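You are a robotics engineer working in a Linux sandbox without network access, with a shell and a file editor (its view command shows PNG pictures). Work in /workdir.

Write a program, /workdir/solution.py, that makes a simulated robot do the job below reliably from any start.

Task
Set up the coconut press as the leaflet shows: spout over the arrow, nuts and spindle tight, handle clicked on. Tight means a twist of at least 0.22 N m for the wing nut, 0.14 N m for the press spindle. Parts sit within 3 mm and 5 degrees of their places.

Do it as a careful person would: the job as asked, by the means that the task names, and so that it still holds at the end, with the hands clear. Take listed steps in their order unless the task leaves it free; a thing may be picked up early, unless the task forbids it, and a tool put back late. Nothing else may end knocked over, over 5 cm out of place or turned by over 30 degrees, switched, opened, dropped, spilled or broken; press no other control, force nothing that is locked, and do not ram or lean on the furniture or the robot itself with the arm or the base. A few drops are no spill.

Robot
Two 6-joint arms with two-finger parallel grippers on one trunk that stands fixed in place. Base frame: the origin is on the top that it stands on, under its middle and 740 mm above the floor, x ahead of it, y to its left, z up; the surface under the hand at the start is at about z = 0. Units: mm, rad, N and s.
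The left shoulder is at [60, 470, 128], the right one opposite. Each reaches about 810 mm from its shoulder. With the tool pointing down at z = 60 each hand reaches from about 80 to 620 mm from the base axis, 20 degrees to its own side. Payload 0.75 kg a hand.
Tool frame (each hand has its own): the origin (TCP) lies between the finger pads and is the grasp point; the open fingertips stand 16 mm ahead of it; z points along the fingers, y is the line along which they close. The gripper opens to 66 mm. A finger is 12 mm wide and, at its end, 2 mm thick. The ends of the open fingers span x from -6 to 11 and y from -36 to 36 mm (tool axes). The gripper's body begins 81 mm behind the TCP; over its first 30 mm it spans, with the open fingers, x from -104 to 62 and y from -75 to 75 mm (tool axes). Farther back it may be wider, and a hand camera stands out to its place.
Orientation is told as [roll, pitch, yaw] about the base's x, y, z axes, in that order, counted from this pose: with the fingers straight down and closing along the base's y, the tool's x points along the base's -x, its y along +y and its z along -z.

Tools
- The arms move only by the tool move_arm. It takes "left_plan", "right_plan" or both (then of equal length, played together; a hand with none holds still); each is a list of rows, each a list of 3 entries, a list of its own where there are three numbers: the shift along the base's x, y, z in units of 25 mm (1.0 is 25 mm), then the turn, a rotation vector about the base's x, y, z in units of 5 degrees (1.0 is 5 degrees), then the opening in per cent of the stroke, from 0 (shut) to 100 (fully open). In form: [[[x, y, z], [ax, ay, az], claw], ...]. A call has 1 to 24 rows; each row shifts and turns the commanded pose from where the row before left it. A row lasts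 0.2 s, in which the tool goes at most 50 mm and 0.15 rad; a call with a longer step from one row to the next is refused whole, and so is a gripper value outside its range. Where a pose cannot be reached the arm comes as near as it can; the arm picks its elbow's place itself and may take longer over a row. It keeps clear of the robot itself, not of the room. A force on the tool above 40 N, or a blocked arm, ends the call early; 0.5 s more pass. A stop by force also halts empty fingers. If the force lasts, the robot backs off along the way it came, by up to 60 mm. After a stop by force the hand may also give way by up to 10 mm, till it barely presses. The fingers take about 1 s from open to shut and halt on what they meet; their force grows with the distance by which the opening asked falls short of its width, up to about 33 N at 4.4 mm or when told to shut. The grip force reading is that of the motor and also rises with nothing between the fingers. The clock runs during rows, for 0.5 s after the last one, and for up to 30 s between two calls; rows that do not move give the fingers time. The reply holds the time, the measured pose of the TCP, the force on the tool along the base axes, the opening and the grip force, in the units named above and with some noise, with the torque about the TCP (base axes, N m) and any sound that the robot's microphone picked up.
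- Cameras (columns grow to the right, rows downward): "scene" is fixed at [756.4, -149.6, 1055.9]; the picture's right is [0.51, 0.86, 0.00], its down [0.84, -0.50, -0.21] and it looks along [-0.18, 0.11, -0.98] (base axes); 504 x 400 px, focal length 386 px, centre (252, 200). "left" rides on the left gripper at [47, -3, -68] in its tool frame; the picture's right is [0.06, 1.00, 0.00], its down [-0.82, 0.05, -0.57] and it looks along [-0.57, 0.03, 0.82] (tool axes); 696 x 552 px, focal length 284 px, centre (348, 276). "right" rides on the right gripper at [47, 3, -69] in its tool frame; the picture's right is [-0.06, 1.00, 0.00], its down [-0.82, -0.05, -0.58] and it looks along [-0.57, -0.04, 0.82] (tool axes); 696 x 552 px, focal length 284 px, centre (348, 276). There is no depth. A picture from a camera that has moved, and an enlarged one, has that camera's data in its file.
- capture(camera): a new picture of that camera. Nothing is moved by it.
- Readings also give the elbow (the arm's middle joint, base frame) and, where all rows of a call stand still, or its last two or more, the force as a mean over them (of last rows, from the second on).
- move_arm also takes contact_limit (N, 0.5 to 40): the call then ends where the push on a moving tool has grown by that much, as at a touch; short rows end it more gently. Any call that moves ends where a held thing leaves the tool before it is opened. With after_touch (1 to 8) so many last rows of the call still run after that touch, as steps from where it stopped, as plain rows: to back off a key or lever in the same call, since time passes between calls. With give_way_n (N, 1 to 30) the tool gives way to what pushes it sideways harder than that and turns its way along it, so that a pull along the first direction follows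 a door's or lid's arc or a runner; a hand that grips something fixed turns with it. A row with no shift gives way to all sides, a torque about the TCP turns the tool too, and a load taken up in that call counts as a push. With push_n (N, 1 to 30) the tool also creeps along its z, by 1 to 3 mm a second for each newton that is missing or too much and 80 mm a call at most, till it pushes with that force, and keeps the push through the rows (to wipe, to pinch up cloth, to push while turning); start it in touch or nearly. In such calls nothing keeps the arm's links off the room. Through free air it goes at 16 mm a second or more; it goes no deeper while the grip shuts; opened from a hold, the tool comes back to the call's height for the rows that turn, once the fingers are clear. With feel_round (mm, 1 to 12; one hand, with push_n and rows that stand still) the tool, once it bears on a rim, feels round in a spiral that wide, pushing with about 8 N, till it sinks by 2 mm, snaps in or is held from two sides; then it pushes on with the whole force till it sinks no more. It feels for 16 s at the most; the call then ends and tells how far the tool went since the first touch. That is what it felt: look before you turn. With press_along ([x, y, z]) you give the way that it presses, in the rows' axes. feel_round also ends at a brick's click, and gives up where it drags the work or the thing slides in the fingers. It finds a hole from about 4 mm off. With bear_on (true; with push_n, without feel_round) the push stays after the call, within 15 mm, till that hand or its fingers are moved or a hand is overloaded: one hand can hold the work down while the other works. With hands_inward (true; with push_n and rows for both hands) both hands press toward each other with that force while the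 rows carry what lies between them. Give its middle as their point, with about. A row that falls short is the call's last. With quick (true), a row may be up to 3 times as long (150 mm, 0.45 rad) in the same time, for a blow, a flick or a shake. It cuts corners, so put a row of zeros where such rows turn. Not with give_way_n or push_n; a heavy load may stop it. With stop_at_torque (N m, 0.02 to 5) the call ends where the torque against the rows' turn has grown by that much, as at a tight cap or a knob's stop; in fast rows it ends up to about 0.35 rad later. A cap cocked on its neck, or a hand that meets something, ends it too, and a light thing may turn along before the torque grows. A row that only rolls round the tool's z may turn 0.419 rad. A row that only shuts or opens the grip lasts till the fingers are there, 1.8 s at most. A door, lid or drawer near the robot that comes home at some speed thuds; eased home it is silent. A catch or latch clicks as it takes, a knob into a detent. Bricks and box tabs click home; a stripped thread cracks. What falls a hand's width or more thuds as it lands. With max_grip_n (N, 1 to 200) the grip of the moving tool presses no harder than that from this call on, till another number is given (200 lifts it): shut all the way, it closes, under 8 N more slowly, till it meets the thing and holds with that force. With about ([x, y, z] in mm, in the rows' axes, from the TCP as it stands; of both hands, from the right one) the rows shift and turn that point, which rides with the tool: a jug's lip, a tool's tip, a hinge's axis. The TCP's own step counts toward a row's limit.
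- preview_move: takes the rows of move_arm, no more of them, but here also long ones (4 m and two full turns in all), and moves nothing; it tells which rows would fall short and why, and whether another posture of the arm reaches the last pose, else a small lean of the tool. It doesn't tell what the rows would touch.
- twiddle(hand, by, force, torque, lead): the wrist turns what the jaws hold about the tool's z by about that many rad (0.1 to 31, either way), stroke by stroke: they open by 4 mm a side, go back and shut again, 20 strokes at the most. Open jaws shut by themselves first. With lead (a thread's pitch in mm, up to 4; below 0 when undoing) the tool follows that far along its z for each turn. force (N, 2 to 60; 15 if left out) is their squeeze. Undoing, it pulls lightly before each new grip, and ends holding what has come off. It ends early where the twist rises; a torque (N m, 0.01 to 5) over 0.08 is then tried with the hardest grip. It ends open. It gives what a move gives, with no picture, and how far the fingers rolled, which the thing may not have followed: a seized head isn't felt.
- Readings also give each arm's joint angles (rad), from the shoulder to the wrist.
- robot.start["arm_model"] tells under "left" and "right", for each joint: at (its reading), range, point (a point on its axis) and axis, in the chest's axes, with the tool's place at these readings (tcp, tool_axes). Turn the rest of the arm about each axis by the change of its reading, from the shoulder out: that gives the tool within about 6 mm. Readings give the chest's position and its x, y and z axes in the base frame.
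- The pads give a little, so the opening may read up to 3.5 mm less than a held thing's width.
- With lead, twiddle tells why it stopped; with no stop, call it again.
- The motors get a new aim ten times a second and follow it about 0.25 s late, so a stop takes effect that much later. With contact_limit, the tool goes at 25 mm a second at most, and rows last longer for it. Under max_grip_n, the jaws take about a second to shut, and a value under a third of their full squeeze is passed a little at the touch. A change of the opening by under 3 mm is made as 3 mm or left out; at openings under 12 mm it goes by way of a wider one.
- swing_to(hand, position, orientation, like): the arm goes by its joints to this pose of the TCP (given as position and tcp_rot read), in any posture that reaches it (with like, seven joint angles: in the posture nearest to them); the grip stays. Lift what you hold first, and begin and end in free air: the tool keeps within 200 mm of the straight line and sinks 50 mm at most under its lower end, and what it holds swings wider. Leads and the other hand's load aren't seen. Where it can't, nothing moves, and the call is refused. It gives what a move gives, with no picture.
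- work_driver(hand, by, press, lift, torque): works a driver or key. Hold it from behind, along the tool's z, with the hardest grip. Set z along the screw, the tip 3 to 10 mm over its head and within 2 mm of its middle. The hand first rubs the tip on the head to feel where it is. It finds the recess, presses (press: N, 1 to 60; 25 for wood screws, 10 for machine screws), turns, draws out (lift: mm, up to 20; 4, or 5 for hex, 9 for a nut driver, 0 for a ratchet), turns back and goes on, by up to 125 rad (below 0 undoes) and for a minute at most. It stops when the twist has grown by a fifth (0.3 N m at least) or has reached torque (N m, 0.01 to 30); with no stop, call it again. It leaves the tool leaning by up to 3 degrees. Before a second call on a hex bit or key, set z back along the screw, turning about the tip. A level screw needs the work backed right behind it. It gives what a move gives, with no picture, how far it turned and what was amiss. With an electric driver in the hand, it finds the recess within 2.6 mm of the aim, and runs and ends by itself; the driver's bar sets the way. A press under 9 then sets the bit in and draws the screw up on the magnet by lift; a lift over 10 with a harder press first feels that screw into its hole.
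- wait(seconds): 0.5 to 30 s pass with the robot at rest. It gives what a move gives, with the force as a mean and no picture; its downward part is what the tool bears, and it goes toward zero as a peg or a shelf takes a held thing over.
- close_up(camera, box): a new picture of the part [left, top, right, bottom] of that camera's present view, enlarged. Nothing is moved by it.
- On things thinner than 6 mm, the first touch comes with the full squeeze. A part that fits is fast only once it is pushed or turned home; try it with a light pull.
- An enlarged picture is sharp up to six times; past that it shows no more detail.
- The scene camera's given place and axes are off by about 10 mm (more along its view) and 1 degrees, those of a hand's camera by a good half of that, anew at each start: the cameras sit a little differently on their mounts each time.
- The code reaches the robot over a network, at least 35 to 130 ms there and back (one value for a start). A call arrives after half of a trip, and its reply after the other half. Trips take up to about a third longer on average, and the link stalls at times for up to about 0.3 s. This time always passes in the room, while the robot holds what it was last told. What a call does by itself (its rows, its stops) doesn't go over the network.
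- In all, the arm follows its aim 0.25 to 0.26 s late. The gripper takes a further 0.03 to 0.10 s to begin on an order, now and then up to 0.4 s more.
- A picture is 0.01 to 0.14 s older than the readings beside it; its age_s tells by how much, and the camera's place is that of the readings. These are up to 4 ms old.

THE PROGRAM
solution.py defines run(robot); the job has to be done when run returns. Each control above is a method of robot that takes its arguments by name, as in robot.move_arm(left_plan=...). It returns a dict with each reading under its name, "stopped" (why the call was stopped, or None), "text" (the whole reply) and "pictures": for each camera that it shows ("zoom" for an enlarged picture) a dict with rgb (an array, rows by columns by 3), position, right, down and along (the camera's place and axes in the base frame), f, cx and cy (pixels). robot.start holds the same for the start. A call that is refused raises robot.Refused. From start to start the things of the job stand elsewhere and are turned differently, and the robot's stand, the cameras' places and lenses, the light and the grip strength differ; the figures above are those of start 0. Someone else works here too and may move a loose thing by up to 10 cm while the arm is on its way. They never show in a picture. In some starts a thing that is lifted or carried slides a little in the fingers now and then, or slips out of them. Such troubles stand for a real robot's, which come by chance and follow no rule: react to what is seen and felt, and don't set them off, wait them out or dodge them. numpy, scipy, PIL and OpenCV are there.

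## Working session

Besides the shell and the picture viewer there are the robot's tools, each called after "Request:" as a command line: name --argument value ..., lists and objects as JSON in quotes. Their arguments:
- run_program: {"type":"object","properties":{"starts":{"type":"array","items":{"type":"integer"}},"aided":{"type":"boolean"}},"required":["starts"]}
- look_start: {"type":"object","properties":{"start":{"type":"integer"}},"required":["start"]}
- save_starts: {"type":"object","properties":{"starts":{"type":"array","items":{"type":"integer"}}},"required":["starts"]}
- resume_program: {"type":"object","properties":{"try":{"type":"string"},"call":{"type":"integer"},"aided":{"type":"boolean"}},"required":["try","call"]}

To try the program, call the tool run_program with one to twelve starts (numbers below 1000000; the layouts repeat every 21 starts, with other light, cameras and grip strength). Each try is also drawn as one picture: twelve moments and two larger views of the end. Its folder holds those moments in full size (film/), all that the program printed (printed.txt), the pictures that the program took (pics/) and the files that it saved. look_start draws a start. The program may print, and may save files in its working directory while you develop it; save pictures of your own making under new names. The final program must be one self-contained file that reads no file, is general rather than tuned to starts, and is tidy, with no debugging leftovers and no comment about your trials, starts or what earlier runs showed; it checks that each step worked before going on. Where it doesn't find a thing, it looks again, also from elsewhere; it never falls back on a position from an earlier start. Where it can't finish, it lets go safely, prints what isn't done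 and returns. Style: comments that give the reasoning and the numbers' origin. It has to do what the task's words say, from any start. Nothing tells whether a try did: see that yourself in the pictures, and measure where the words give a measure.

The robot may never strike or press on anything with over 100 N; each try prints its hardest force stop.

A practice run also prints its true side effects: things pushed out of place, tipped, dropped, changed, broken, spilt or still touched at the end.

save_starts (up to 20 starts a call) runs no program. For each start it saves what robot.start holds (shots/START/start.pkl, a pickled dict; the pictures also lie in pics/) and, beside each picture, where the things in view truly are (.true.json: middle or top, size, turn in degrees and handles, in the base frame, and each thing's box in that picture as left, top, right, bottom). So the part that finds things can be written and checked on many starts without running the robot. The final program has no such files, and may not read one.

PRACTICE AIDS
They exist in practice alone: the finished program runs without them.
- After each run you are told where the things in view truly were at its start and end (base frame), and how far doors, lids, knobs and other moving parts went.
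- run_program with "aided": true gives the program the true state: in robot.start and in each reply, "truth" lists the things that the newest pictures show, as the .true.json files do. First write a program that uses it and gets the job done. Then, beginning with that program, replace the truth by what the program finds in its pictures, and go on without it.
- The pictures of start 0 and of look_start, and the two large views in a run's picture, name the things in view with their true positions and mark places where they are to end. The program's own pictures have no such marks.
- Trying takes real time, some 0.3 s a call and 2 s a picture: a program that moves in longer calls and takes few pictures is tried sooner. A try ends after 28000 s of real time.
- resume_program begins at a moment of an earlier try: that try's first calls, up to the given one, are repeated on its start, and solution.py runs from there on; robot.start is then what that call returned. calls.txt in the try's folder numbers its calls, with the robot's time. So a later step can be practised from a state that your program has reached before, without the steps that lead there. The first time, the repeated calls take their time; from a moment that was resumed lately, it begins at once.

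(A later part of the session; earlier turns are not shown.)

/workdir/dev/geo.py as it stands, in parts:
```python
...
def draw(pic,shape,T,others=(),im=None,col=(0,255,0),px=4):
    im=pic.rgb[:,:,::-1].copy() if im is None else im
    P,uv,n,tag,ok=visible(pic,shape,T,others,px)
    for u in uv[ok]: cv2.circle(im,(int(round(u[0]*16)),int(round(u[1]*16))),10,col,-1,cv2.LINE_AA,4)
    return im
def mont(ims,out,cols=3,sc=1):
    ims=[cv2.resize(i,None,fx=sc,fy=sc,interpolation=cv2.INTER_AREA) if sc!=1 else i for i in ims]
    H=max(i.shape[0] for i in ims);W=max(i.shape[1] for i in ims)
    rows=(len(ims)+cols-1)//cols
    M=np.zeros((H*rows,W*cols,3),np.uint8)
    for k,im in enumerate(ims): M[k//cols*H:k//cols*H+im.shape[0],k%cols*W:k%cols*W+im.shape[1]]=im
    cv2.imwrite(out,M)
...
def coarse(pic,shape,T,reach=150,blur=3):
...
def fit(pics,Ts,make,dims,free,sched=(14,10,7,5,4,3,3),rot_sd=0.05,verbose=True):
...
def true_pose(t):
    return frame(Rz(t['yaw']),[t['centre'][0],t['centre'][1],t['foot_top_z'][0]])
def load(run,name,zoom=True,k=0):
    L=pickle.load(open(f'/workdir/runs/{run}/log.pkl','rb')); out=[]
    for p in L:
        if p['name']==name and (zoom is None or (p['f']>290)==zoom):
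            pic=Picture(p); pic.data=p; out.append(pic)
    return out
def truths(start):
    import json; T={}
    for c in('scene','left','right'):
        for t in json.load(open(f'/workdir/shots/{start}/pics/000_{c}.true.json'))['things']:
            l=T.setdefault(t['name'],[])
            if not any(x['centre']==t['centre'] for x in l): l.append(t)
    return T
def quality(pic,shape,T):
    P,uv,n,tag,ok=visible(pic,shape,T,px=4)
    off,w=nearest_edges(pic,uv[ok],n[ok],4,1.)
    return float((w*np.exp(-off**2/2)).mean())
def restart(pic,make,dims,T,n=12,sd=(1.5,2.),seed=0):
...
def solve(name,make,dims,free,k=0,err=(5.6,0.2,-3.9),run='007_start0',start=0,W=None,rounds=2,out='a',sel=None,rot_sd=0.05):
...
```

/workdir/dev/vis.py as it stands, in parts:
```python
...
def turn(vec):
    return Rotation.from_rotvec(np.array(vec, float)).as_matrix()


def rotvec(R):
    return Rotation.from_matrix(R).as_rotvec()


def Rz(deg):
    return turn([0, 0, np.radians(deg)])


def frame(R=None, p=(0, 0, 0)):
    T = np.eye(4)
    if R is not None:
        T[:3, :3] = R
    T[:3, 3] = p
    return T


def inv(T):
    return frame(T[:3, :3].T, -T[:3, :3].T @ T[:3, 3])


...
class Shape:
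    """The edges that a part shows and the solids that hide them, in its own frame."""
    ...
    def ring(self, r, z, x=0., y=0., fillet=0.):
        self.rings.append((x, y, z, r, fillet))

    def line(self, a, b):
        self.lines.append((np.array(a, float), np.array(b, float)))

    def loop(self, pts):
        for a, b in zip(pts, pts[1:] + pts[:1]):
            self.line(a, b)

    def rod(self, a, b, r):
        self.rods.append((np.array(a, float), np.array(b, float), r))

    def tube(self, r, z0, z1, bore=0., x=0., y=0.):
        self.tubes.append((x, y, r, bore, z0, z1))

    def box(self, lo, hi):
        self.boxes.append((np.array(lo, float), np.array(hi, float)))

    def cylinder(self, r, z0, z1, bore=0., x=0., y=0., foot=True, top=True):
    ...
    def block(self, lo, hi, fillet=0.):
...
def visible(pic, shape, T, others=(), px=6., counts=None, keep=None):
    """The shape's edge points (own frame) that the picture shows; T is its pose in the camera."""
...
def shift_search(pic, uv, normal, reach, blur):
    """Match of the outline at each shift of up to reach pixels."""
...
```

View /workdir/tmp/a.png

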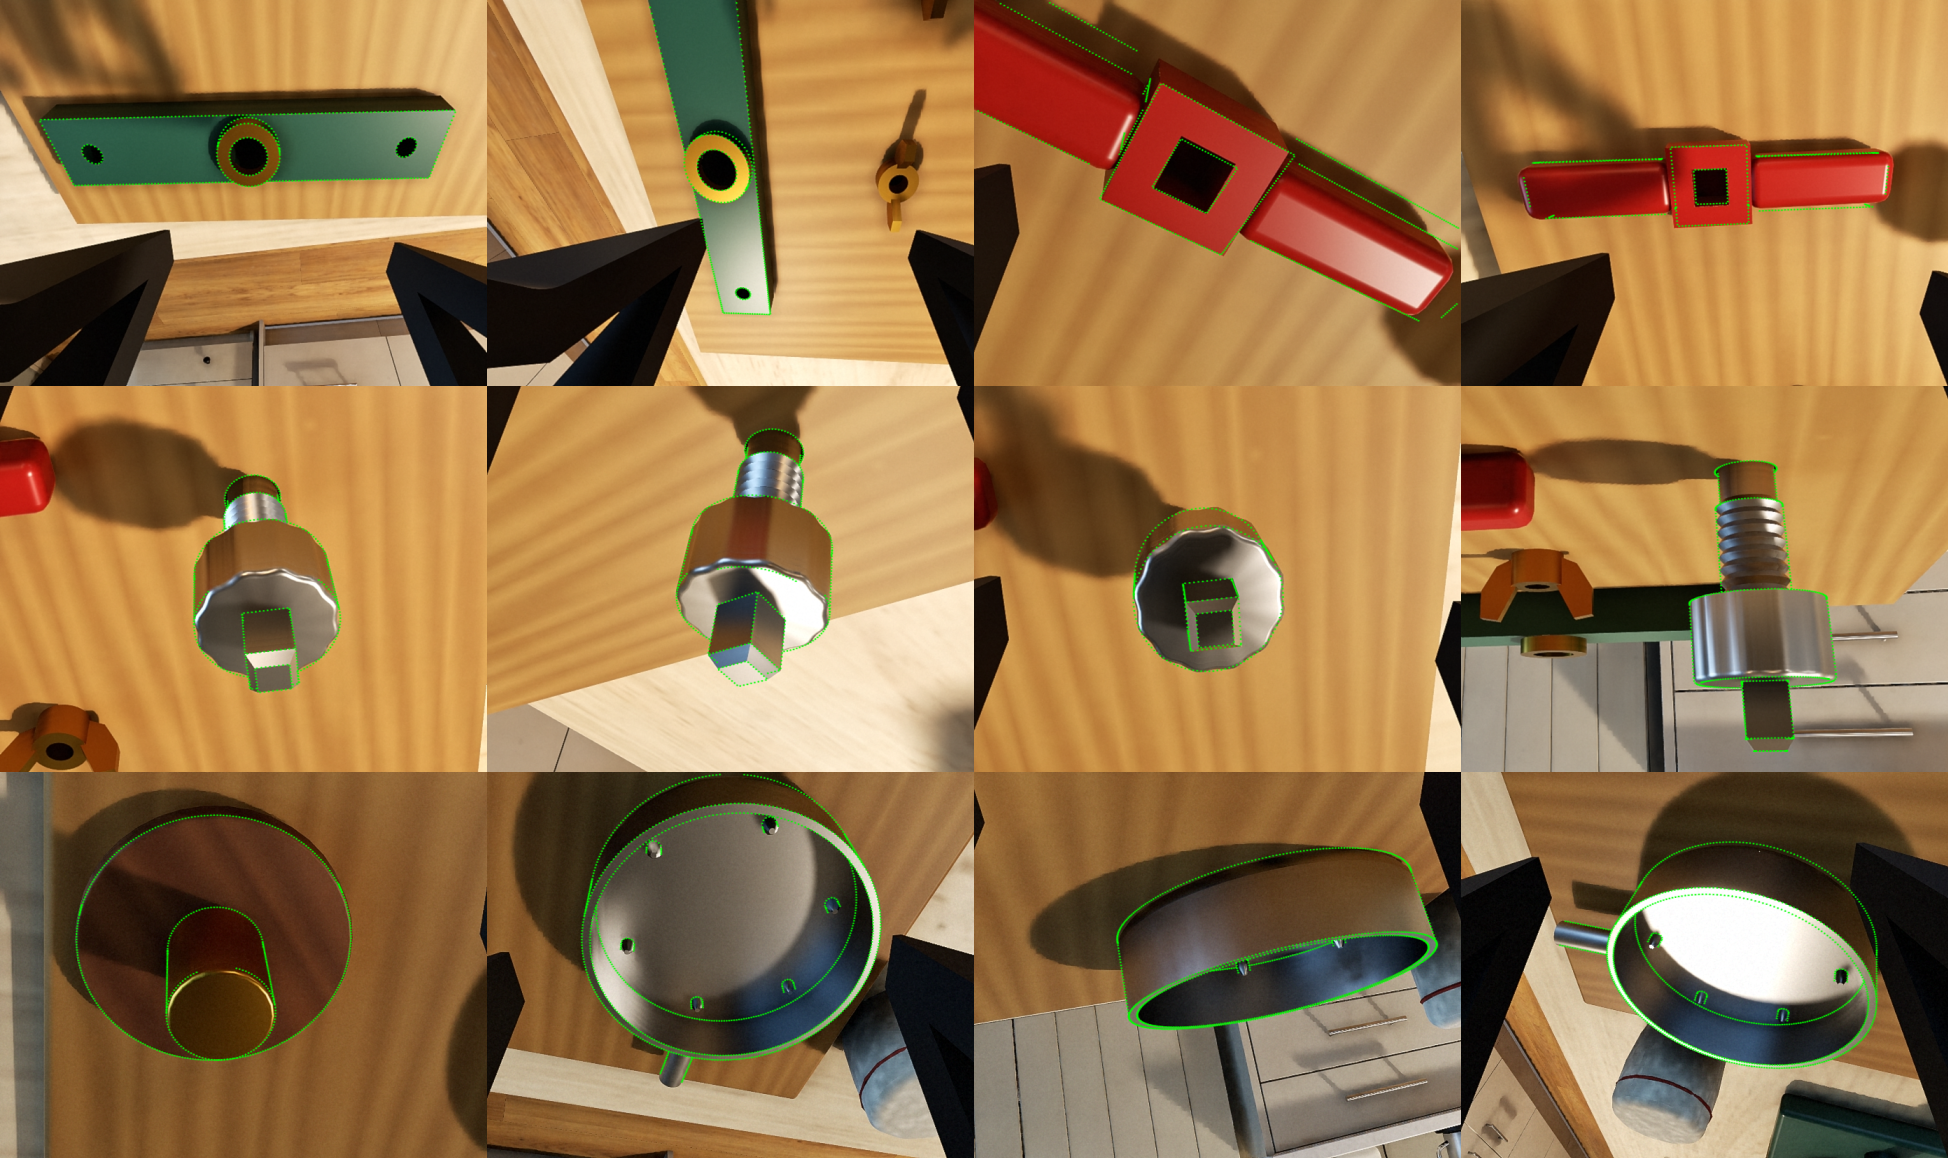

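```bash
cd /workdir
cd dev; cat > g2.py <<'E'
from geo import *
ims=[]
def base(d):
    s=Shape()
    s.block((-d['L'],-d['W'],-3),(d['L'],d['W'],d['h']),d['fil']); s.rods=[r for r in s.rods if r[1][2]>3 and r[0][2]>3]
    s.cylinder(d['ro'],d['h'],d['rz'],bore=d['ri']); s.ring(d['ri'],d['h'])
    for x in(-d['px'],d['px']):
        s.cylinder(d['pr'],d['cz'],d['sz'],x=x,foot=False)
        s.cylinder(d['cr'],d['h'],d['cz'],x=x,foot=False)
        s.cylinder(d['sr'],d['sz'],d['tz']-1.5,x=x,top=False); s.ring(d['tr'],d['tz'],x=x)
    return s
d=dict(L=100,W=70,h=14,fil=3.,ro=57,ri=53,rz=19,px=72,pr=7.5,sz=130,cz=18,cr=11,sr=3.9,tz=160,tr=2.6)
i,d=solve('coconut press base',base,d,[k for k in d if k not in('px','tz','fil')],rounds=3); ims+=i[1:]
def handle(d):
    s=Shape(); s.box((-12,-12,0),(12,12,16)); q=d['q']
    for r in(q,d['R']): s.loop([(r,r,16),(-r,r,16),(-r,-r,16),(r,-r,16)])
    s.block((d['x0'],-d['w'],d['z0']),(60,d['w'],d['z1']),d['fil']); s.block((-60,-d['w'],d['z0']),(-d['x0'],d['w'],d['z1']),d['fil'])
    return s
d=dict(q=5.3,x0=12,w=9,z0=1,z1=15,fil=3,R=12)
i,d=solve('red press handle',handle,d,[k for k in d if k!='fil'],err=(5,2.8,-4.8),sel=[0,1,2],rot_sd=0.002); ims+=i[:]
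def basket(d):
    s=Shape(); s.cylinder(36,0,70,bore=d['ri']); s.ring(d['rb'],0); return s
d=dict(ri=33,rb=33)
W=frame(turn(np.radians([0,-9,0])),(368,-310,4))
i,d=solve('pierced basket',basket,d,list(d),err=(3,1.5,-3.8),W=W,rot_sd=0.3); ims+=i[:1]
mont(ims,'/workdir/tmp/a.png',4,0.7)
E
time python3 g2.py
```

```text
L=99.56(0.05)  W=69.46(0.04)  h=13.99(0.23)  ro=56.92(0.03)  ri=52.91(0.03)  rz=19.14(0.22)  pr=7.36(0.02)  sz=129.15(0.22)  cz=18.72(0.23)  cr=11.04(0.05)  sr=3.93(0.03)  tr=2.85(0.26)
[(0.84, 0.48), (0.87, 0.42), (0.84, 0.53), (0.78, 0.45), (0.69, 0.59)]
   [ 5.59 -0.43  1.14] [ 5.06  0.59 -3.86]
   [ 6.54  2.48 -2.66] [ 5.68 -0.31 -3.86]
   [ 3.36  0.18 -0.49] [ 5.9  -0.09 -3.93]
   [ 7.28  2.73 -2.36] [ 5.67 -0.6  -4.84]
   [ 1.32 -2.32 -2.6 ] [ 5.62  0.11 -6.81]
q=5.32(0.03)  x0=11.85(0.04)  w=8.53(0.02)  z0=-1.19(0.08)  z1=14.28(0.04)  R=11.79(0.03)
[(0.66, 0.4), (0.67, 0.54), (0.57, 0.43)]
   [ 0.37 -4.27 21.76] [ 5.62  2.05 -4.77]
   [ -7.56   8.37 -13.96] [ 2.6  -6.74 -5.64]
   [24.63 -2.6  10.82] [ 4.99  9.37 -5.32]
ri=32.97(0.01)  rb=32.95(0.01)
[(0.95, 0.21), (0.96, 0.2)]
   [-2.2   5.56 -2.37] [ 2.73  1.96 -3.87]
   [-2.25  5.03 -2.48] [ 3.27  1.89 -7.31]
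real	0m42.208s
user	0m24.614s
sys	0m0.487s
```

View /workdir/tmp/a.png

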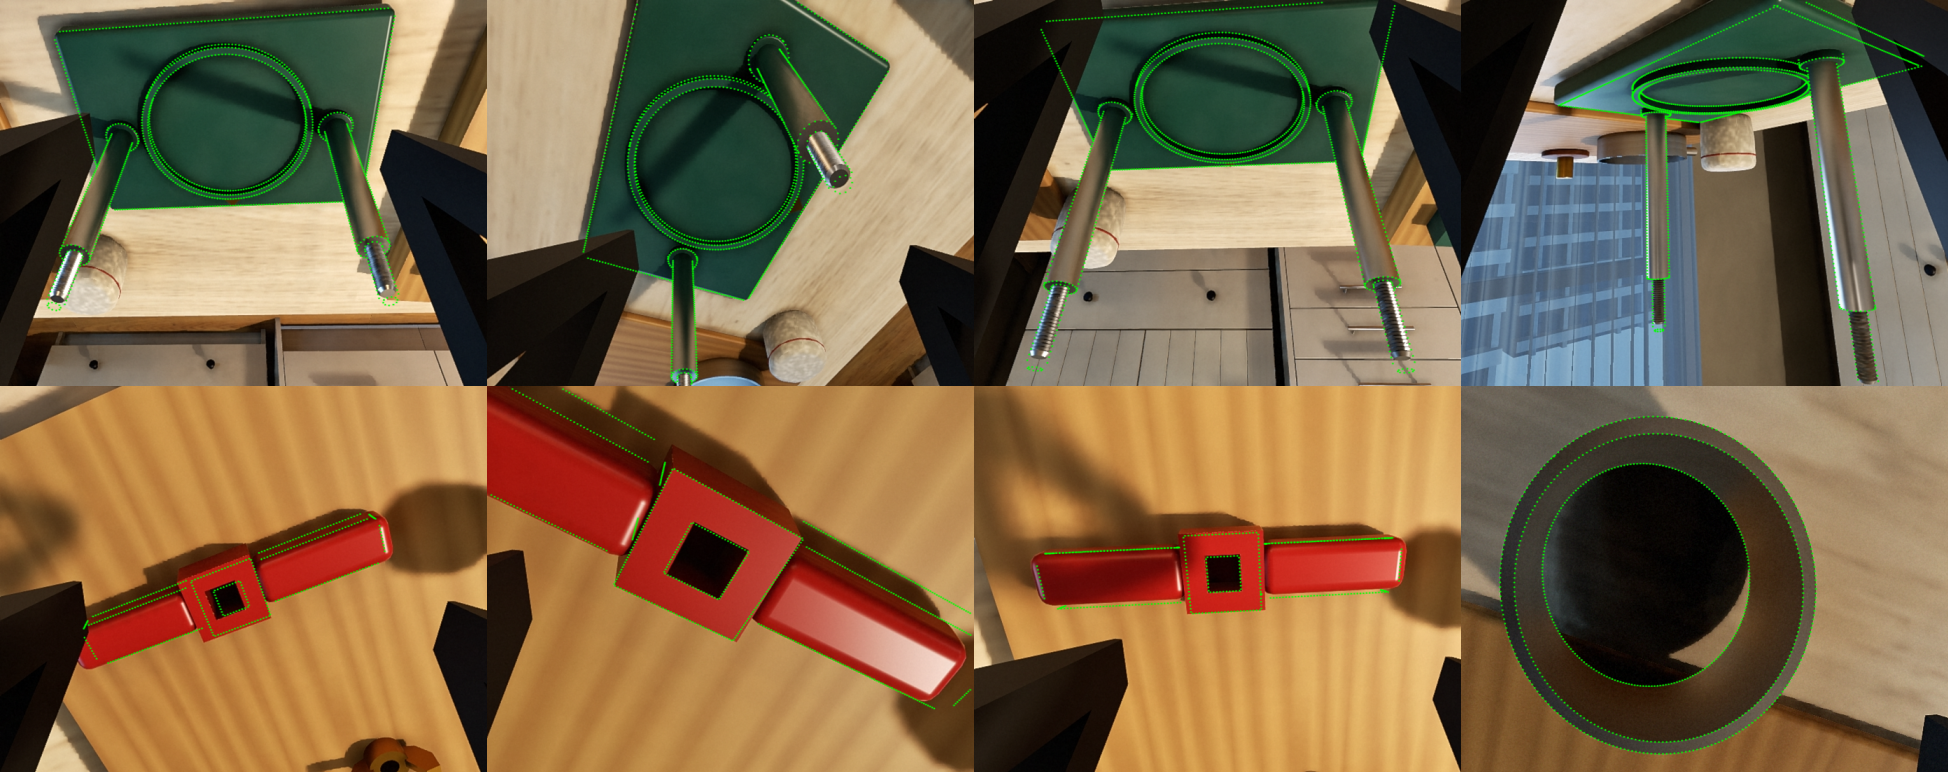

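```bash
cd /workdir/dev; cat > g2.py <<'E'
from geo import *
ims=[]
def base(d):
    s=Shape()
    s.block((-100,-70,-3),(100,70,d['h']),d['fil']); s.rods=[r for r in s.rods if r[1][2]>3 and r[0][2]>3]
    s.cylinder(d['ro'],d['h'],d['rz'],bore=d['ri']); s.ring(d['ri'],d['h'])
    for x in(-d['px'],d['px']):
        s.cylinder(d['pr'],d['cz'],d['sz'],x=x,foot=False)
        s.cylinder(d['cr'],d['h'],d['cz'],x=x,foot=False)
        s.cylinder(d['sr'],d['sz'],d['tz']-1.5,x=x,top=False); s.ring(d['tr'],d['tz'],x=x)
    return s
d=dict(h=16,fil=4.,ro=57,ri=53,rz=21,px=72,pr=7.4,sz=132,cz=20.5,cr=11,sr=3.9,tz=160,tr=2.6)
i,d=solve('coconut press base',base,d,[k for k in d if k not in('px','h')],rounds=2); ims+=i[1:]
def handle(d):
    s=Shape(); s.box((-12,-12,0),(12,12,16)); q=d['q']
    for r in(q,12): s.loop([(r,r,16),(-r,r,16),(-r,-r,16),(r,-r,16)])
    if d['bars']:
      s.block((d['x0'],-d['w'],d['z0']),(d['L'],d['w'],d['z1']),d['fil']); s.block((-d['L'],-d['w'],d['z0']),(-d['x0'],d['w'],d['z1']),d['fil'])
    else: s.block((-12,-12,0),(12,12,16))
    return s
d=dict(q=5.3,x0=12,w=8.5,z0=1,z1=15,fil=3,L=60,bars=0)
pics=(load('007_start0','red press handle')+load('008_start0','red press handle')); W=true_pose(truths(0)['red press handle'][0]); Ts=[]
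pics=pics[:3]
for p in pics:
    C=p.read.copy(); C[:3,:3]=turn(np.radians((5,2.8,-4.8)))@C[:3,:3]; C[:3,3]+=[4,-3,3]
    T=inv(C)@W
    best=None
    for s in np.arange(0.92,1.08,0.01):
        T1=T.copy(); T1[:3,3]*=s
        P,uv,n,tag,ok=visible(p,handle(d),T1,px=5); sc,dd=shift_search(p,uv[ok],n[ok],120,2)
        T1[:2,3]+=dd/p.f*T1[2,3]
        if best is None or sc>best[0]: best=(sc,T1)
    Ts.append(best[1])
Ts,d=fit(pics,Ts,handle,d,['q'],sched=(7,5,4,3),rot_sd=0.01)
for p,T in zip(pics,Ts):
    C=W@inv(T); print('  ',C[:3,3]-p.read[:3,3],np.degrees(rotvec(C[:3,:3]@p.read[:3,:3].T)))
d['bars']=1
Ts,d=fit(pics,Ts,handle,d,['q','x0','w','z0','z1','fil','L'],sched=(10,7,7,5,5,4,3),rot_sd=0.002)
ims+=[draw(p,handle(d),T) for p,T in zip(pics,Ts)]
mont(ims,'/workdir/tmp/a.png',4,0.7)
E
time python3 g2.py
```

```text
fil=4.80(0.10)  ro=57.05(0.02)  ri=52.99(0.02)  rz=20.79(0.04)  pr=7.36(0.02)  sz=130.98(0.08)  cz=20.51(0.09)  cr=11.03(0.04)  sr=3.72(0.03)  tz=158.00(0.10)  tr=2.81(0.07)
[(0.85, 0.53), (0.79, 0.42), (0.84, 0.59), (0.78, 0.41), (0.69, 0.52)]
   [ 4.77 -1.06  4.14] [ 5.21  0.6  -3.7 ]
   [ 6.27  2.08 -0.64] [ 5.73 -0.3  -3.78]
   [ 2.66 -0.39  2.04] [ 6.06 -0.13 -3.76]
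   [ 7.25  2.84 -0.31] [ 5.64 -0.54 -4.86]
   [ 1.09 -2.29 -1.06] [ 5.58  0.07 -6.78]
q=5.48(0.03)
[(0.63, 0.56), (0.66, 0.39), (0.54, 0.48)]
   [11.71 -3.88 -6.13] [ 5.16  2.88 -4.86]
   [6.32 1.64 2.91] [ 4.82  2.49 -5.32]
   [ 9.19 -1.97 -3.03] [ 5.02  2.8  -4.93]
q=5.49(0.03)  x0=12.36(0.04)  w=7.79(0.01)  z0=1.09(0.13)  z1=14.74(0.10)  fil=2.17(0.10)  L=59.65(0.10)
[(0.74, 0.4), (0.77, 0.44), (0.56, 0.55)]
real	0m17.405s
user	0m14.685s
sys	0m0.400s
```

View /workdir/tmp/a.png

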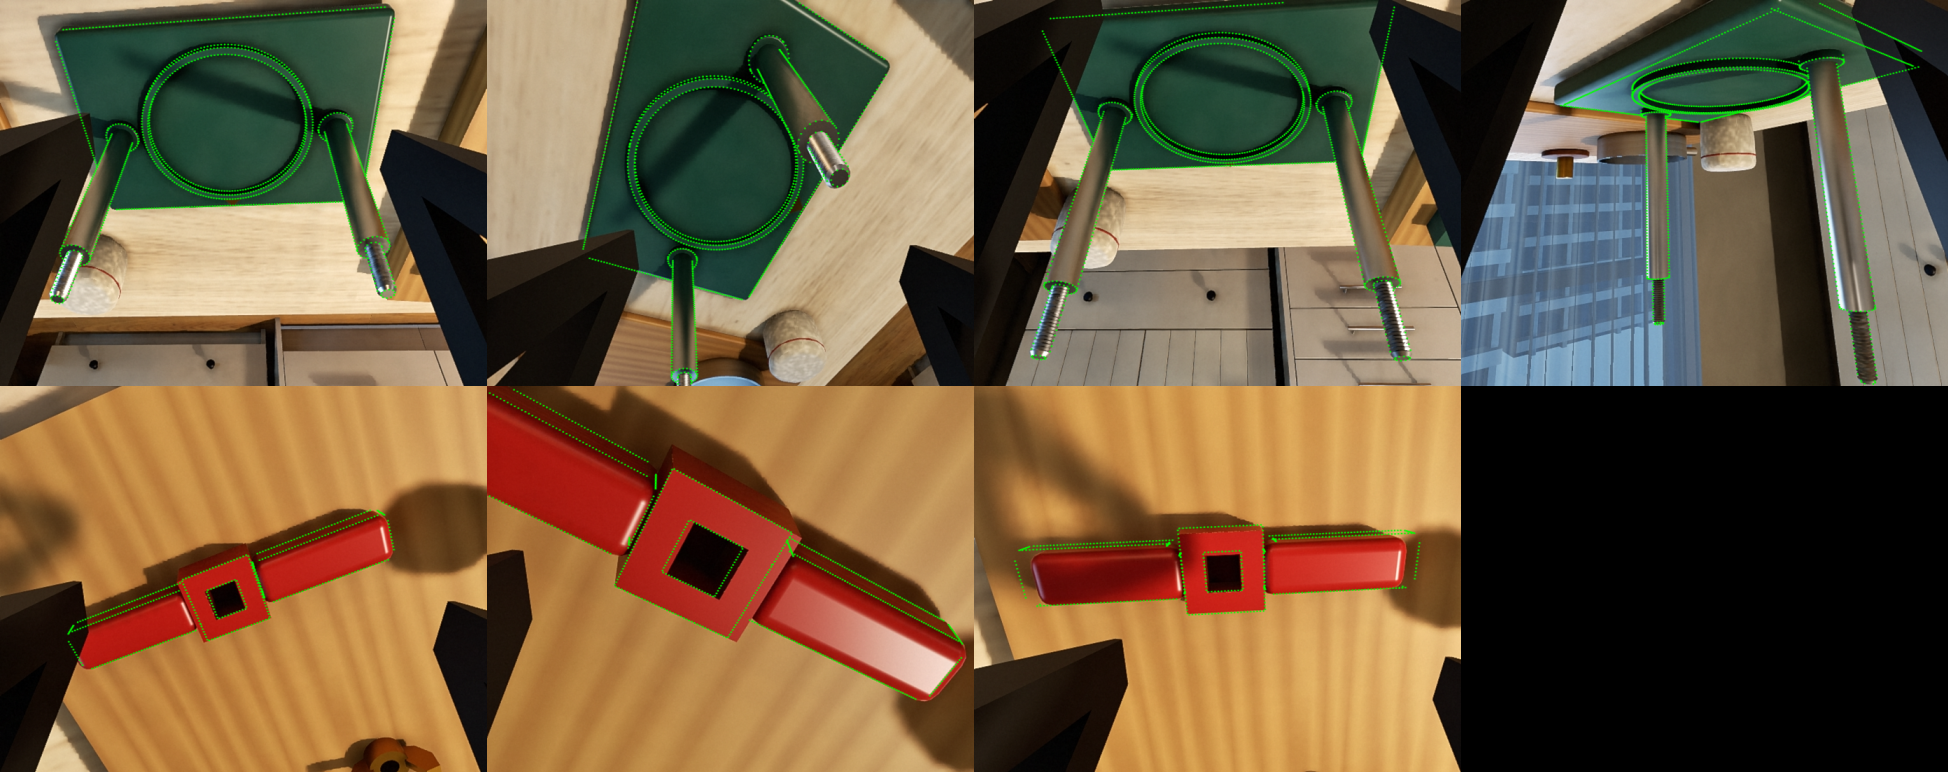

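```bash
cd /workdir/dev; cat > g2.py <<'E'
from geo import *
ims=[]
def handle(d):
    s=Shape(); q=d['q']; hx=d['hx']; s.block((-hx,-12,0),(hx,12,16)); s.lines=[l for l in s.lines if l[1][2]>1]
    r=q; s.loop([(r,r,16),(-r,r,16),(-r,-r,16),(r,-r,16)])
    s.block((d['x0'],-d['w'],d['z0']),(d['L'],d['w'],d['z1']),d['fil']); s.block((-d['L'],-d['w'],d['z0']),(-d['x0'],d['w'],d['z1']),d['fil'])
    return s
d=dict(q=5.5,hx=13,x0=13,w=8,z0=1,z1=15,fil=3,L=60)
pics=(load('007_start0','red press handle')+load('008_start0','red press handle')); W=true_pose(truths(0)['red press handle'][0]); Ts=[]
for p in pics:
    C=p.read.copy(); C[:3,:3]=turn(np.radians((5,2.8,-4.8)))@C[:3,:3]; C[:3,3]+=[4,-3,3]
    T=inv(C)@W
    best=None
    for s in np.arange(0.92,1.08,0.01):
      for roll in(-3,-2,-1,0,1):
        T1=T@frame(Rz(roll)); T1[:3,3]*=s
        P,uv,n,tag,ok=visible(p,handle(d),T1,px=8); sc,dd=shift_search(p,uv[ok],n[ok],100,2)
        T1[:2,3]+=dd/p.f*T1[2,3]
        if best is None or sc>best[0]: best=(sc,T1)
    Ts.append(best[1])
Ts,d=fit(pics,Ts,handle,d,['q','x0','w','z0','z1','fil','hx'],sched=(10,7,7,5,5,4,3),rot_sd=0.005)
for p,T in zip(pics,Ts):
    C=W@inv(T); print('  ',C[:3,3]-p.read[:3,3],np.degrees(rotvec(C[:3,:3]@p.read[:3,:3].T)))
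ims+=[draw(p,handle(d),T) for p,T in zip(pics,Ts)]
ims+=[p.rgb[:,:,::-1] for p in load('008_start0','fingers',zoom=False)][:4]
mont(ims,'/workdir/tmp/a.png',4,0.7)
E
time python3 g2.py
```

```text
q=5.50(0.02)  x0=13.30(0.03)  w=7.79(0.01)  z0=-0.14(0.07)  z1=15.40(0.05)  fil=3.03(0.05)  hx=13.09(0.02)
[(0.85, 0.39), (0.89, 0.43), (0.87, 0.52), (0.57, 0.67)]
   [ 8.   -1.65  8.27] [ 5.07  2.8  -4.98]
   [ 6.73 -0.14  3.2 ] [ 5.1   2.79 -5.32]
   [ 6.91 -2.    5.77] [ 5.02  2.74 -4.97]
   [-3.67 -9.94  1.73] [ 5.12  2.83 -3.85]
real	0m4.946s
user	0m4.809s
sys	0m0.395s
```

View /workdir/tmp/a.png

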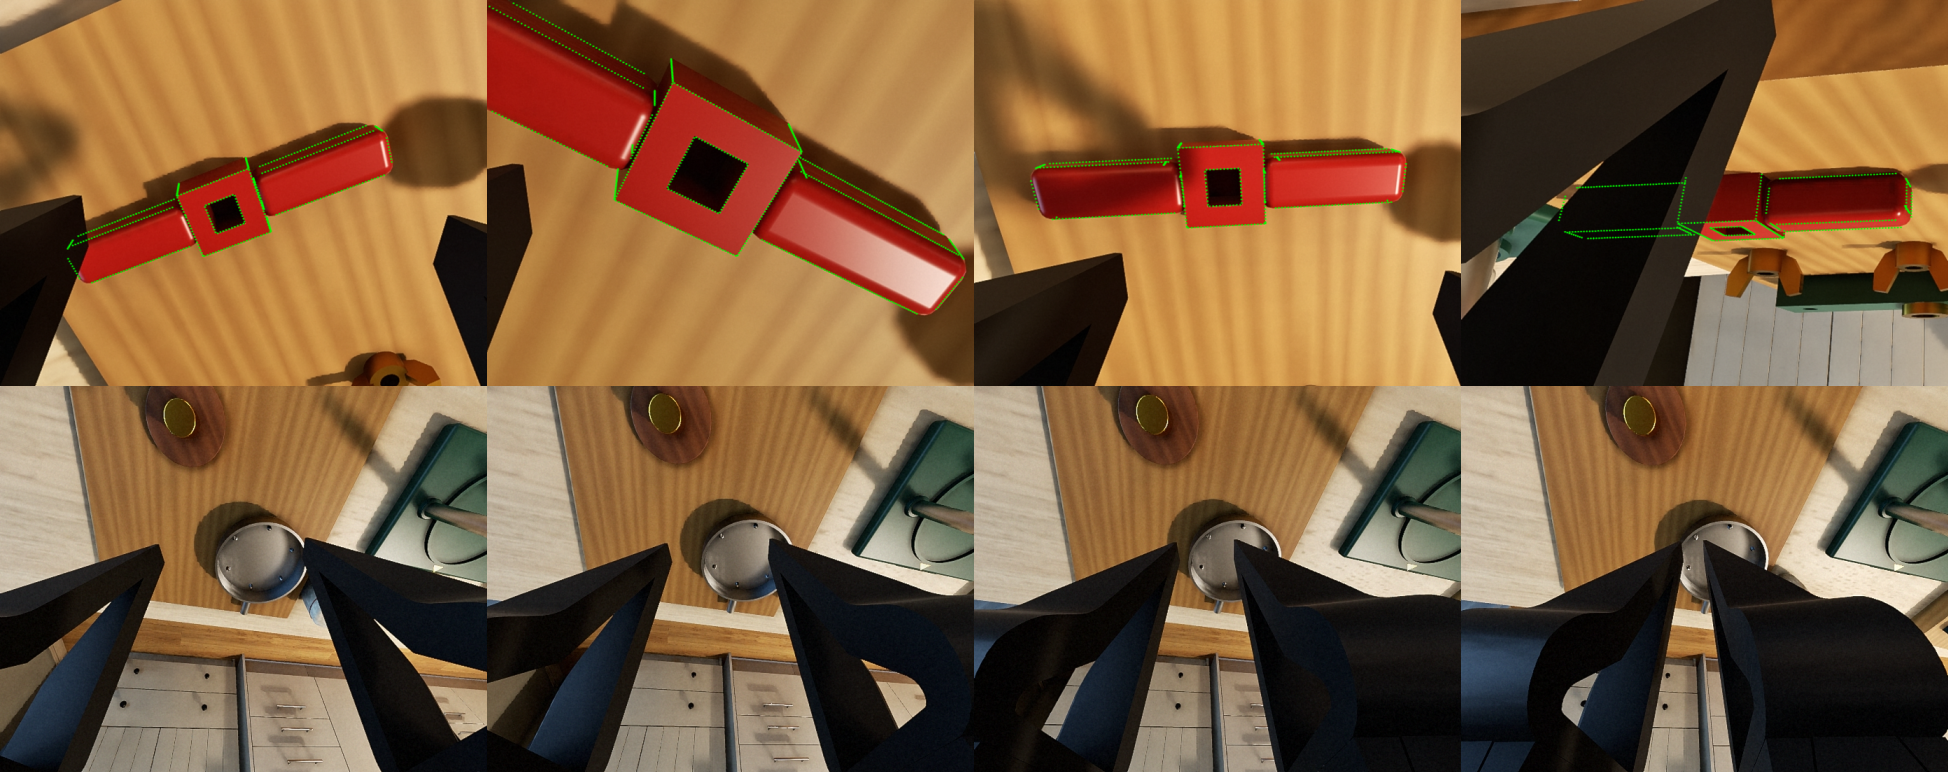

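```bash
cd /workdir
cd dev; cat > parts.py <<'E'
from vis import *


def make_base():
    s = Shape()
    s.block((-100, -70, -5), (100, 70, 18), 4.8)
    s.rods = [rod for rod in s.rods if rod[0][2] > 5]
    s.cylinder(57, 18, 22.8, bore=53)
    s.ring(53, 18)
    for x in (-72, 72):
        s.cylinder(11, 18, 22.5, x=x, foot=False)
        s.cylinder(7.4, 22.5, 133, x=x, foot=False)
        s.cylinder(3.8, 133, 158.5, x=x, top=False)
        s.ring(2.8, 160, x=x)
    return s


def make_pan():
    s = Shape()
    s.cylinder(52, 0, 26, bore=49.35)
    s.tube(52, 0, 3.5)
    s.rod((0, -52, 12.2), (0, -81, 12.2), 5.4)
    for a in np.radians(np.arange(30, 360, 60)):
        s.cylinder(2.46, 4, 9, x=39.7 * np.cos(a), y=39.7 * np.sin(a), top=False)
    return s


def make_basket():
    s = Shape()
    s.cylinder(36, 0, 70, bore=33)
    s.ring(33, 0)
    return s


def make_plate():
    s = Shape()
    s.cylinder(32, 1, 7, top=False, foot=False)
    s.ring(32, 7.6, fillet=1.)
    s.cylinder(11.1, 7.6, 35, top=False)
    s.ring(11.1, 36, fillet=1.)
    return s


def square(hx, hy, z):
    return [(hx, hy, z), (-hx, hy, z), (-hx, -hy, z), (hx, -hy, z)]


def make_beam():
    s = Shape()
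    s.box((-88, -15, 0), (88, 15, 18))
    s.loop(square(88, 15, 18))
    s.cylinder(14, 18, 24, bore=8.4)
    for x in (-72, 72):
        s.ring(4.4, 18, x=x)
    return s


def make_nut():
    s = Shape()
    s.cylinder(9, 0, 11, bore=4.3)
    for sign in (1, -1):
        wing = [(19 * sign, 12), (19 * sign, 22), (13 * sign, 22), (7 * sign, 11)]
        for y in (-2, 2):
            for a, b in zip(wing, wing[1:]):
                s.line((a[0], y, a[1]), (b[0], y, b[1]))
        for x, z in wing[1:3]:
            s.line((x, -2, z), (x, 2, z))
        for x0, x1, z0, z1 in ((13, 19, 12, 22), (10, 15, 9, 16.5), (8, 12, 6, 13)):
            s.box((min(sign * x0, sign * x1), -2, z0), (max(sign * x0, sign * x1), 2, z1))
    return s


def make_spindle():
    s = Shape()
    s.cylinder(6.9, 0, 33.4, top=False, foot=False)
    s.cylinder(8, 33.4, 56, top=False)
    s.cylinder(15.75, 56, 73, top=False)
    s.ring(15.75, 74, fillet=1.)
    s.block((-5, -5, 74), (5, 5, 85.5))
    s.loop(square(3.4, 3.4, 88))
    s.box((-3.4, -3.4, 80), (3.4, 3.4, 88))
    return s


def make_handle():
    s = Shape()
    s.block((-13, -12, 0), (13, 12, 16))
    s.lines = [line for line in s.lines if line[1][2] > 1]
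    s.loop(square(5.5, 5.5, 16))
    s.block((13.3, -7.8, 0), (60, 7.8, 15.4), 3.)
    s.block((-60, -7.8, 0), (-13.3, 7.8, 15.4), 3.)
    s.rods = [rod for rod in s.rods if rod[1][2] > 5]
    return s


def make_rack():
    s = Shape()
    s.box((-130, -150, 0), (130, 150, 29))
    s.loop(square(130, 150, 29))
    return s
E
cat > cal1.py <<'E'
from geo import *
from parts import *
base=make_base(); W=true_pose(truths(0)['coconut press base'][0])
out=[]; ims=[]
pics=load('008_start0','cal',zoom=None)+load('007_start0','coconut press base',zoom=None)+load('008_start0','coconut press base')
for p in pics:
    h=p.data['cam']
    C=p.read.copy(); C[:3,:3]=turn(np.radians((5.6,0,-4) if h=='left' else (3.3,1.8,-4)))@C[:3,:3]; C[:3,3]+=(4,0,1) if h=='left' else (0,2,0)
    T=inv(C)@W
    sc,T=coarse(p,base,T,30*p.f/283,2)
    T=fit([p],[T],lambda d:base,{},[],sched=(7,5,4,3,3),verbose=False)[0][0]
    T=restart(p,lambda d:base,{},T,6)
    C=W@inv(T); q=quality(p,base,T)
    print(h,round(q,2),np.array(p.data['read'][h+'_joint angles']),C[:3,3]-p.read[:3,3],np.degrees(rotvec(C[:3,:3]@p.read[:3,:3].T)))
    out.append(dict(h=h,C=C,read=p.read,r=p.data['read'],q=q,f=p.f)); ims.append(draw(p,base,T))
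pickle.dump(out,open('cal1.pkl','wb'))
mont(ims[:20],'/workdir/tmp/a.png',5,0.55)
E
time python3 cal1.py
```

```text
left 0.74 [ 0.78  0.64  0.    0.6   0.01  1.91 -0.  ] [ 2.12 -2.29  6.08] [ 5.24  0.57 -2.96]
left 0.75 [ 0.78  0.38  0.    1.08  0.01  1.44 -0.01] [3.91 0.81 4.66] [ 5.82 -0.28 -3.93]
left 0.78 [ 0.76  0.39  0.    1.04  0.02  1.19 -0.03] [3.43 1.12 1.81] [ 6.47 -0.78 -3.69]
left 0.67 [ 0.87  0.54  0.    0.84 -0.01  1.61  0.88] [4.74 1.78 1.21] [ 5.76 -0.4  -3.74]
left 0.69 [ 0.89  0.66  0.    0.68 -0.02  1.39  1.77] [ 5.02  5.05 -3.04] [ 5.84 -0.58 -3.51]
left 0.68 [ 0.65  0.52  0.    0.88  0.02  1.43 -0.92] [ 2.13 -0.06  3.87] [ 5.66  0.26 -3.89]
left 0.69 [ 0.67  0.6   0.    0.57  0.02  1.99 -0.37] [ 1.81 -0.66  5.5 ] [ 4.56  1.08 -3.11]
left 0.72 [ 0.77  0.29  0.    0.96  0.02  1.74 -0.01] [3.59 0.26 5.03] [ 5.45  0.05 -3.23]
left 0.7 [ 0.6   0.87  0.    0.24  0.01  1.81 -1.66] [-7.3  8.5  1.6] [ 4.65  0.89 -2.33]
left 0.76 [ 0.65  0.69  0.    0.62  0.02  1.78 -0.92] [ 0.81 -0.41  4.7 ] [ 4.76  0.8  -3.63]
left 0.74 [0.81 0.57 0.   0.83 0.01 1.94 0.28] [ 5.51 -2.55  6.1 ] [ 4.82  0.97 -3.48]
left 0.75 [ 0.76  0.57  0.    0.78  0.01  1.62 -0.03] [ 3.12 -0.54  5.03] [ 5.69  0.14 -3.59]
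right 0.71 [0.88 0.58 0.   0.76 0.02 1.64 0.1 ] [-1.33  0.76  1.02] [ 2.01  2.72 -2.65]
right 0.74 [0.87 0.5  0.   1.   0.02 1.15 0.07] [-0.4   1.39  1.31] [ 2.62  3.4  -3.03]
right 0.67 [ 1.    0.69  0.    0.57 -0.    1.71  0.82] [4.28 3.15 2.88] [ 1.23  2.78 -2.44]
right 0.68 [ 0.74  0.62  0.    0.7   0.02  1.52 -0.82] [-3.   -5.32 -4.18] [ 3.11  3.04 -2.28]
right 0.7 [ 0.79  0.61  0.    0.53  0.02  1.87 -0.26] [ 0.43 -1.81 -2.29] [ 2.5   2.73 -1.72]
right 0.7 [0.87 0.67 0.   0.65 0.01 1.91 0.  ] [-1.16 -0.7   0.32] [ 1.79  2.29 -2.48]
right 0.64 [ 0.65  0.88  0.    0.29  0.02  1.75 -1.44] [-2.83 -3.69 -3.09] [ 2.32  2.76 -1.83]
left 0.72 [0.76 0.49 0.   0.86 0.02 1.79 0.01] [ 3.9  -1.21  6.5 ] [ 5.16  0.56 -3.56]
left 0.77 [0.76 0.49 0.   0.86 0.02 1.79 0.01] [ 4.94 -1.08  6.19] [ 5.19  0.64 -3.68]
left 0.72 [0.88 0.53 0.   0.87 0.   1.56 0.82] [5.91 1.4  1.59] [ 5.71 -0.32 -3.54]
left 0.75 [0.88 0.53 0.   0.87 0.   1.56 0.82] [6.31 2.1  1.33] [ 5.73 -0.3  -3.79]
left 0.76 [ 0.72  0.49  0.    0.94  0.02  1.4  -0.38] [2.52 0.09 4.31] [ 5.96 -0.13 -3.8 ]
left 0.74 [ 0.72  0.49  0.    0.94  0.02  1.4  -0.38] [ 2.84 -0.21  3.94] [ 6.01 -0.1  -3.77]
left 0.66 [ 0.94  0.43  0.    1.27 -0.    1.28  0.88] [6.97 1.97 1.43] [ 5.72 -0.64 -4.67]
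left 0.74 [ 0.94  0.43  0.    1.27 -0.    1.28  0.88] [7.28 2.78 1.7 ] [ 5.64 -0.54 -4.84]
left 0.62 [ 0.74  0.05  0.    2.28  0.17  0.11 -0.21] [ 0.76 -2.46  1.1 ] [ 5.59  0.09 -6.7 ]
real	0m16.961s
user	0m15.239s
sys	0m1.043s
```

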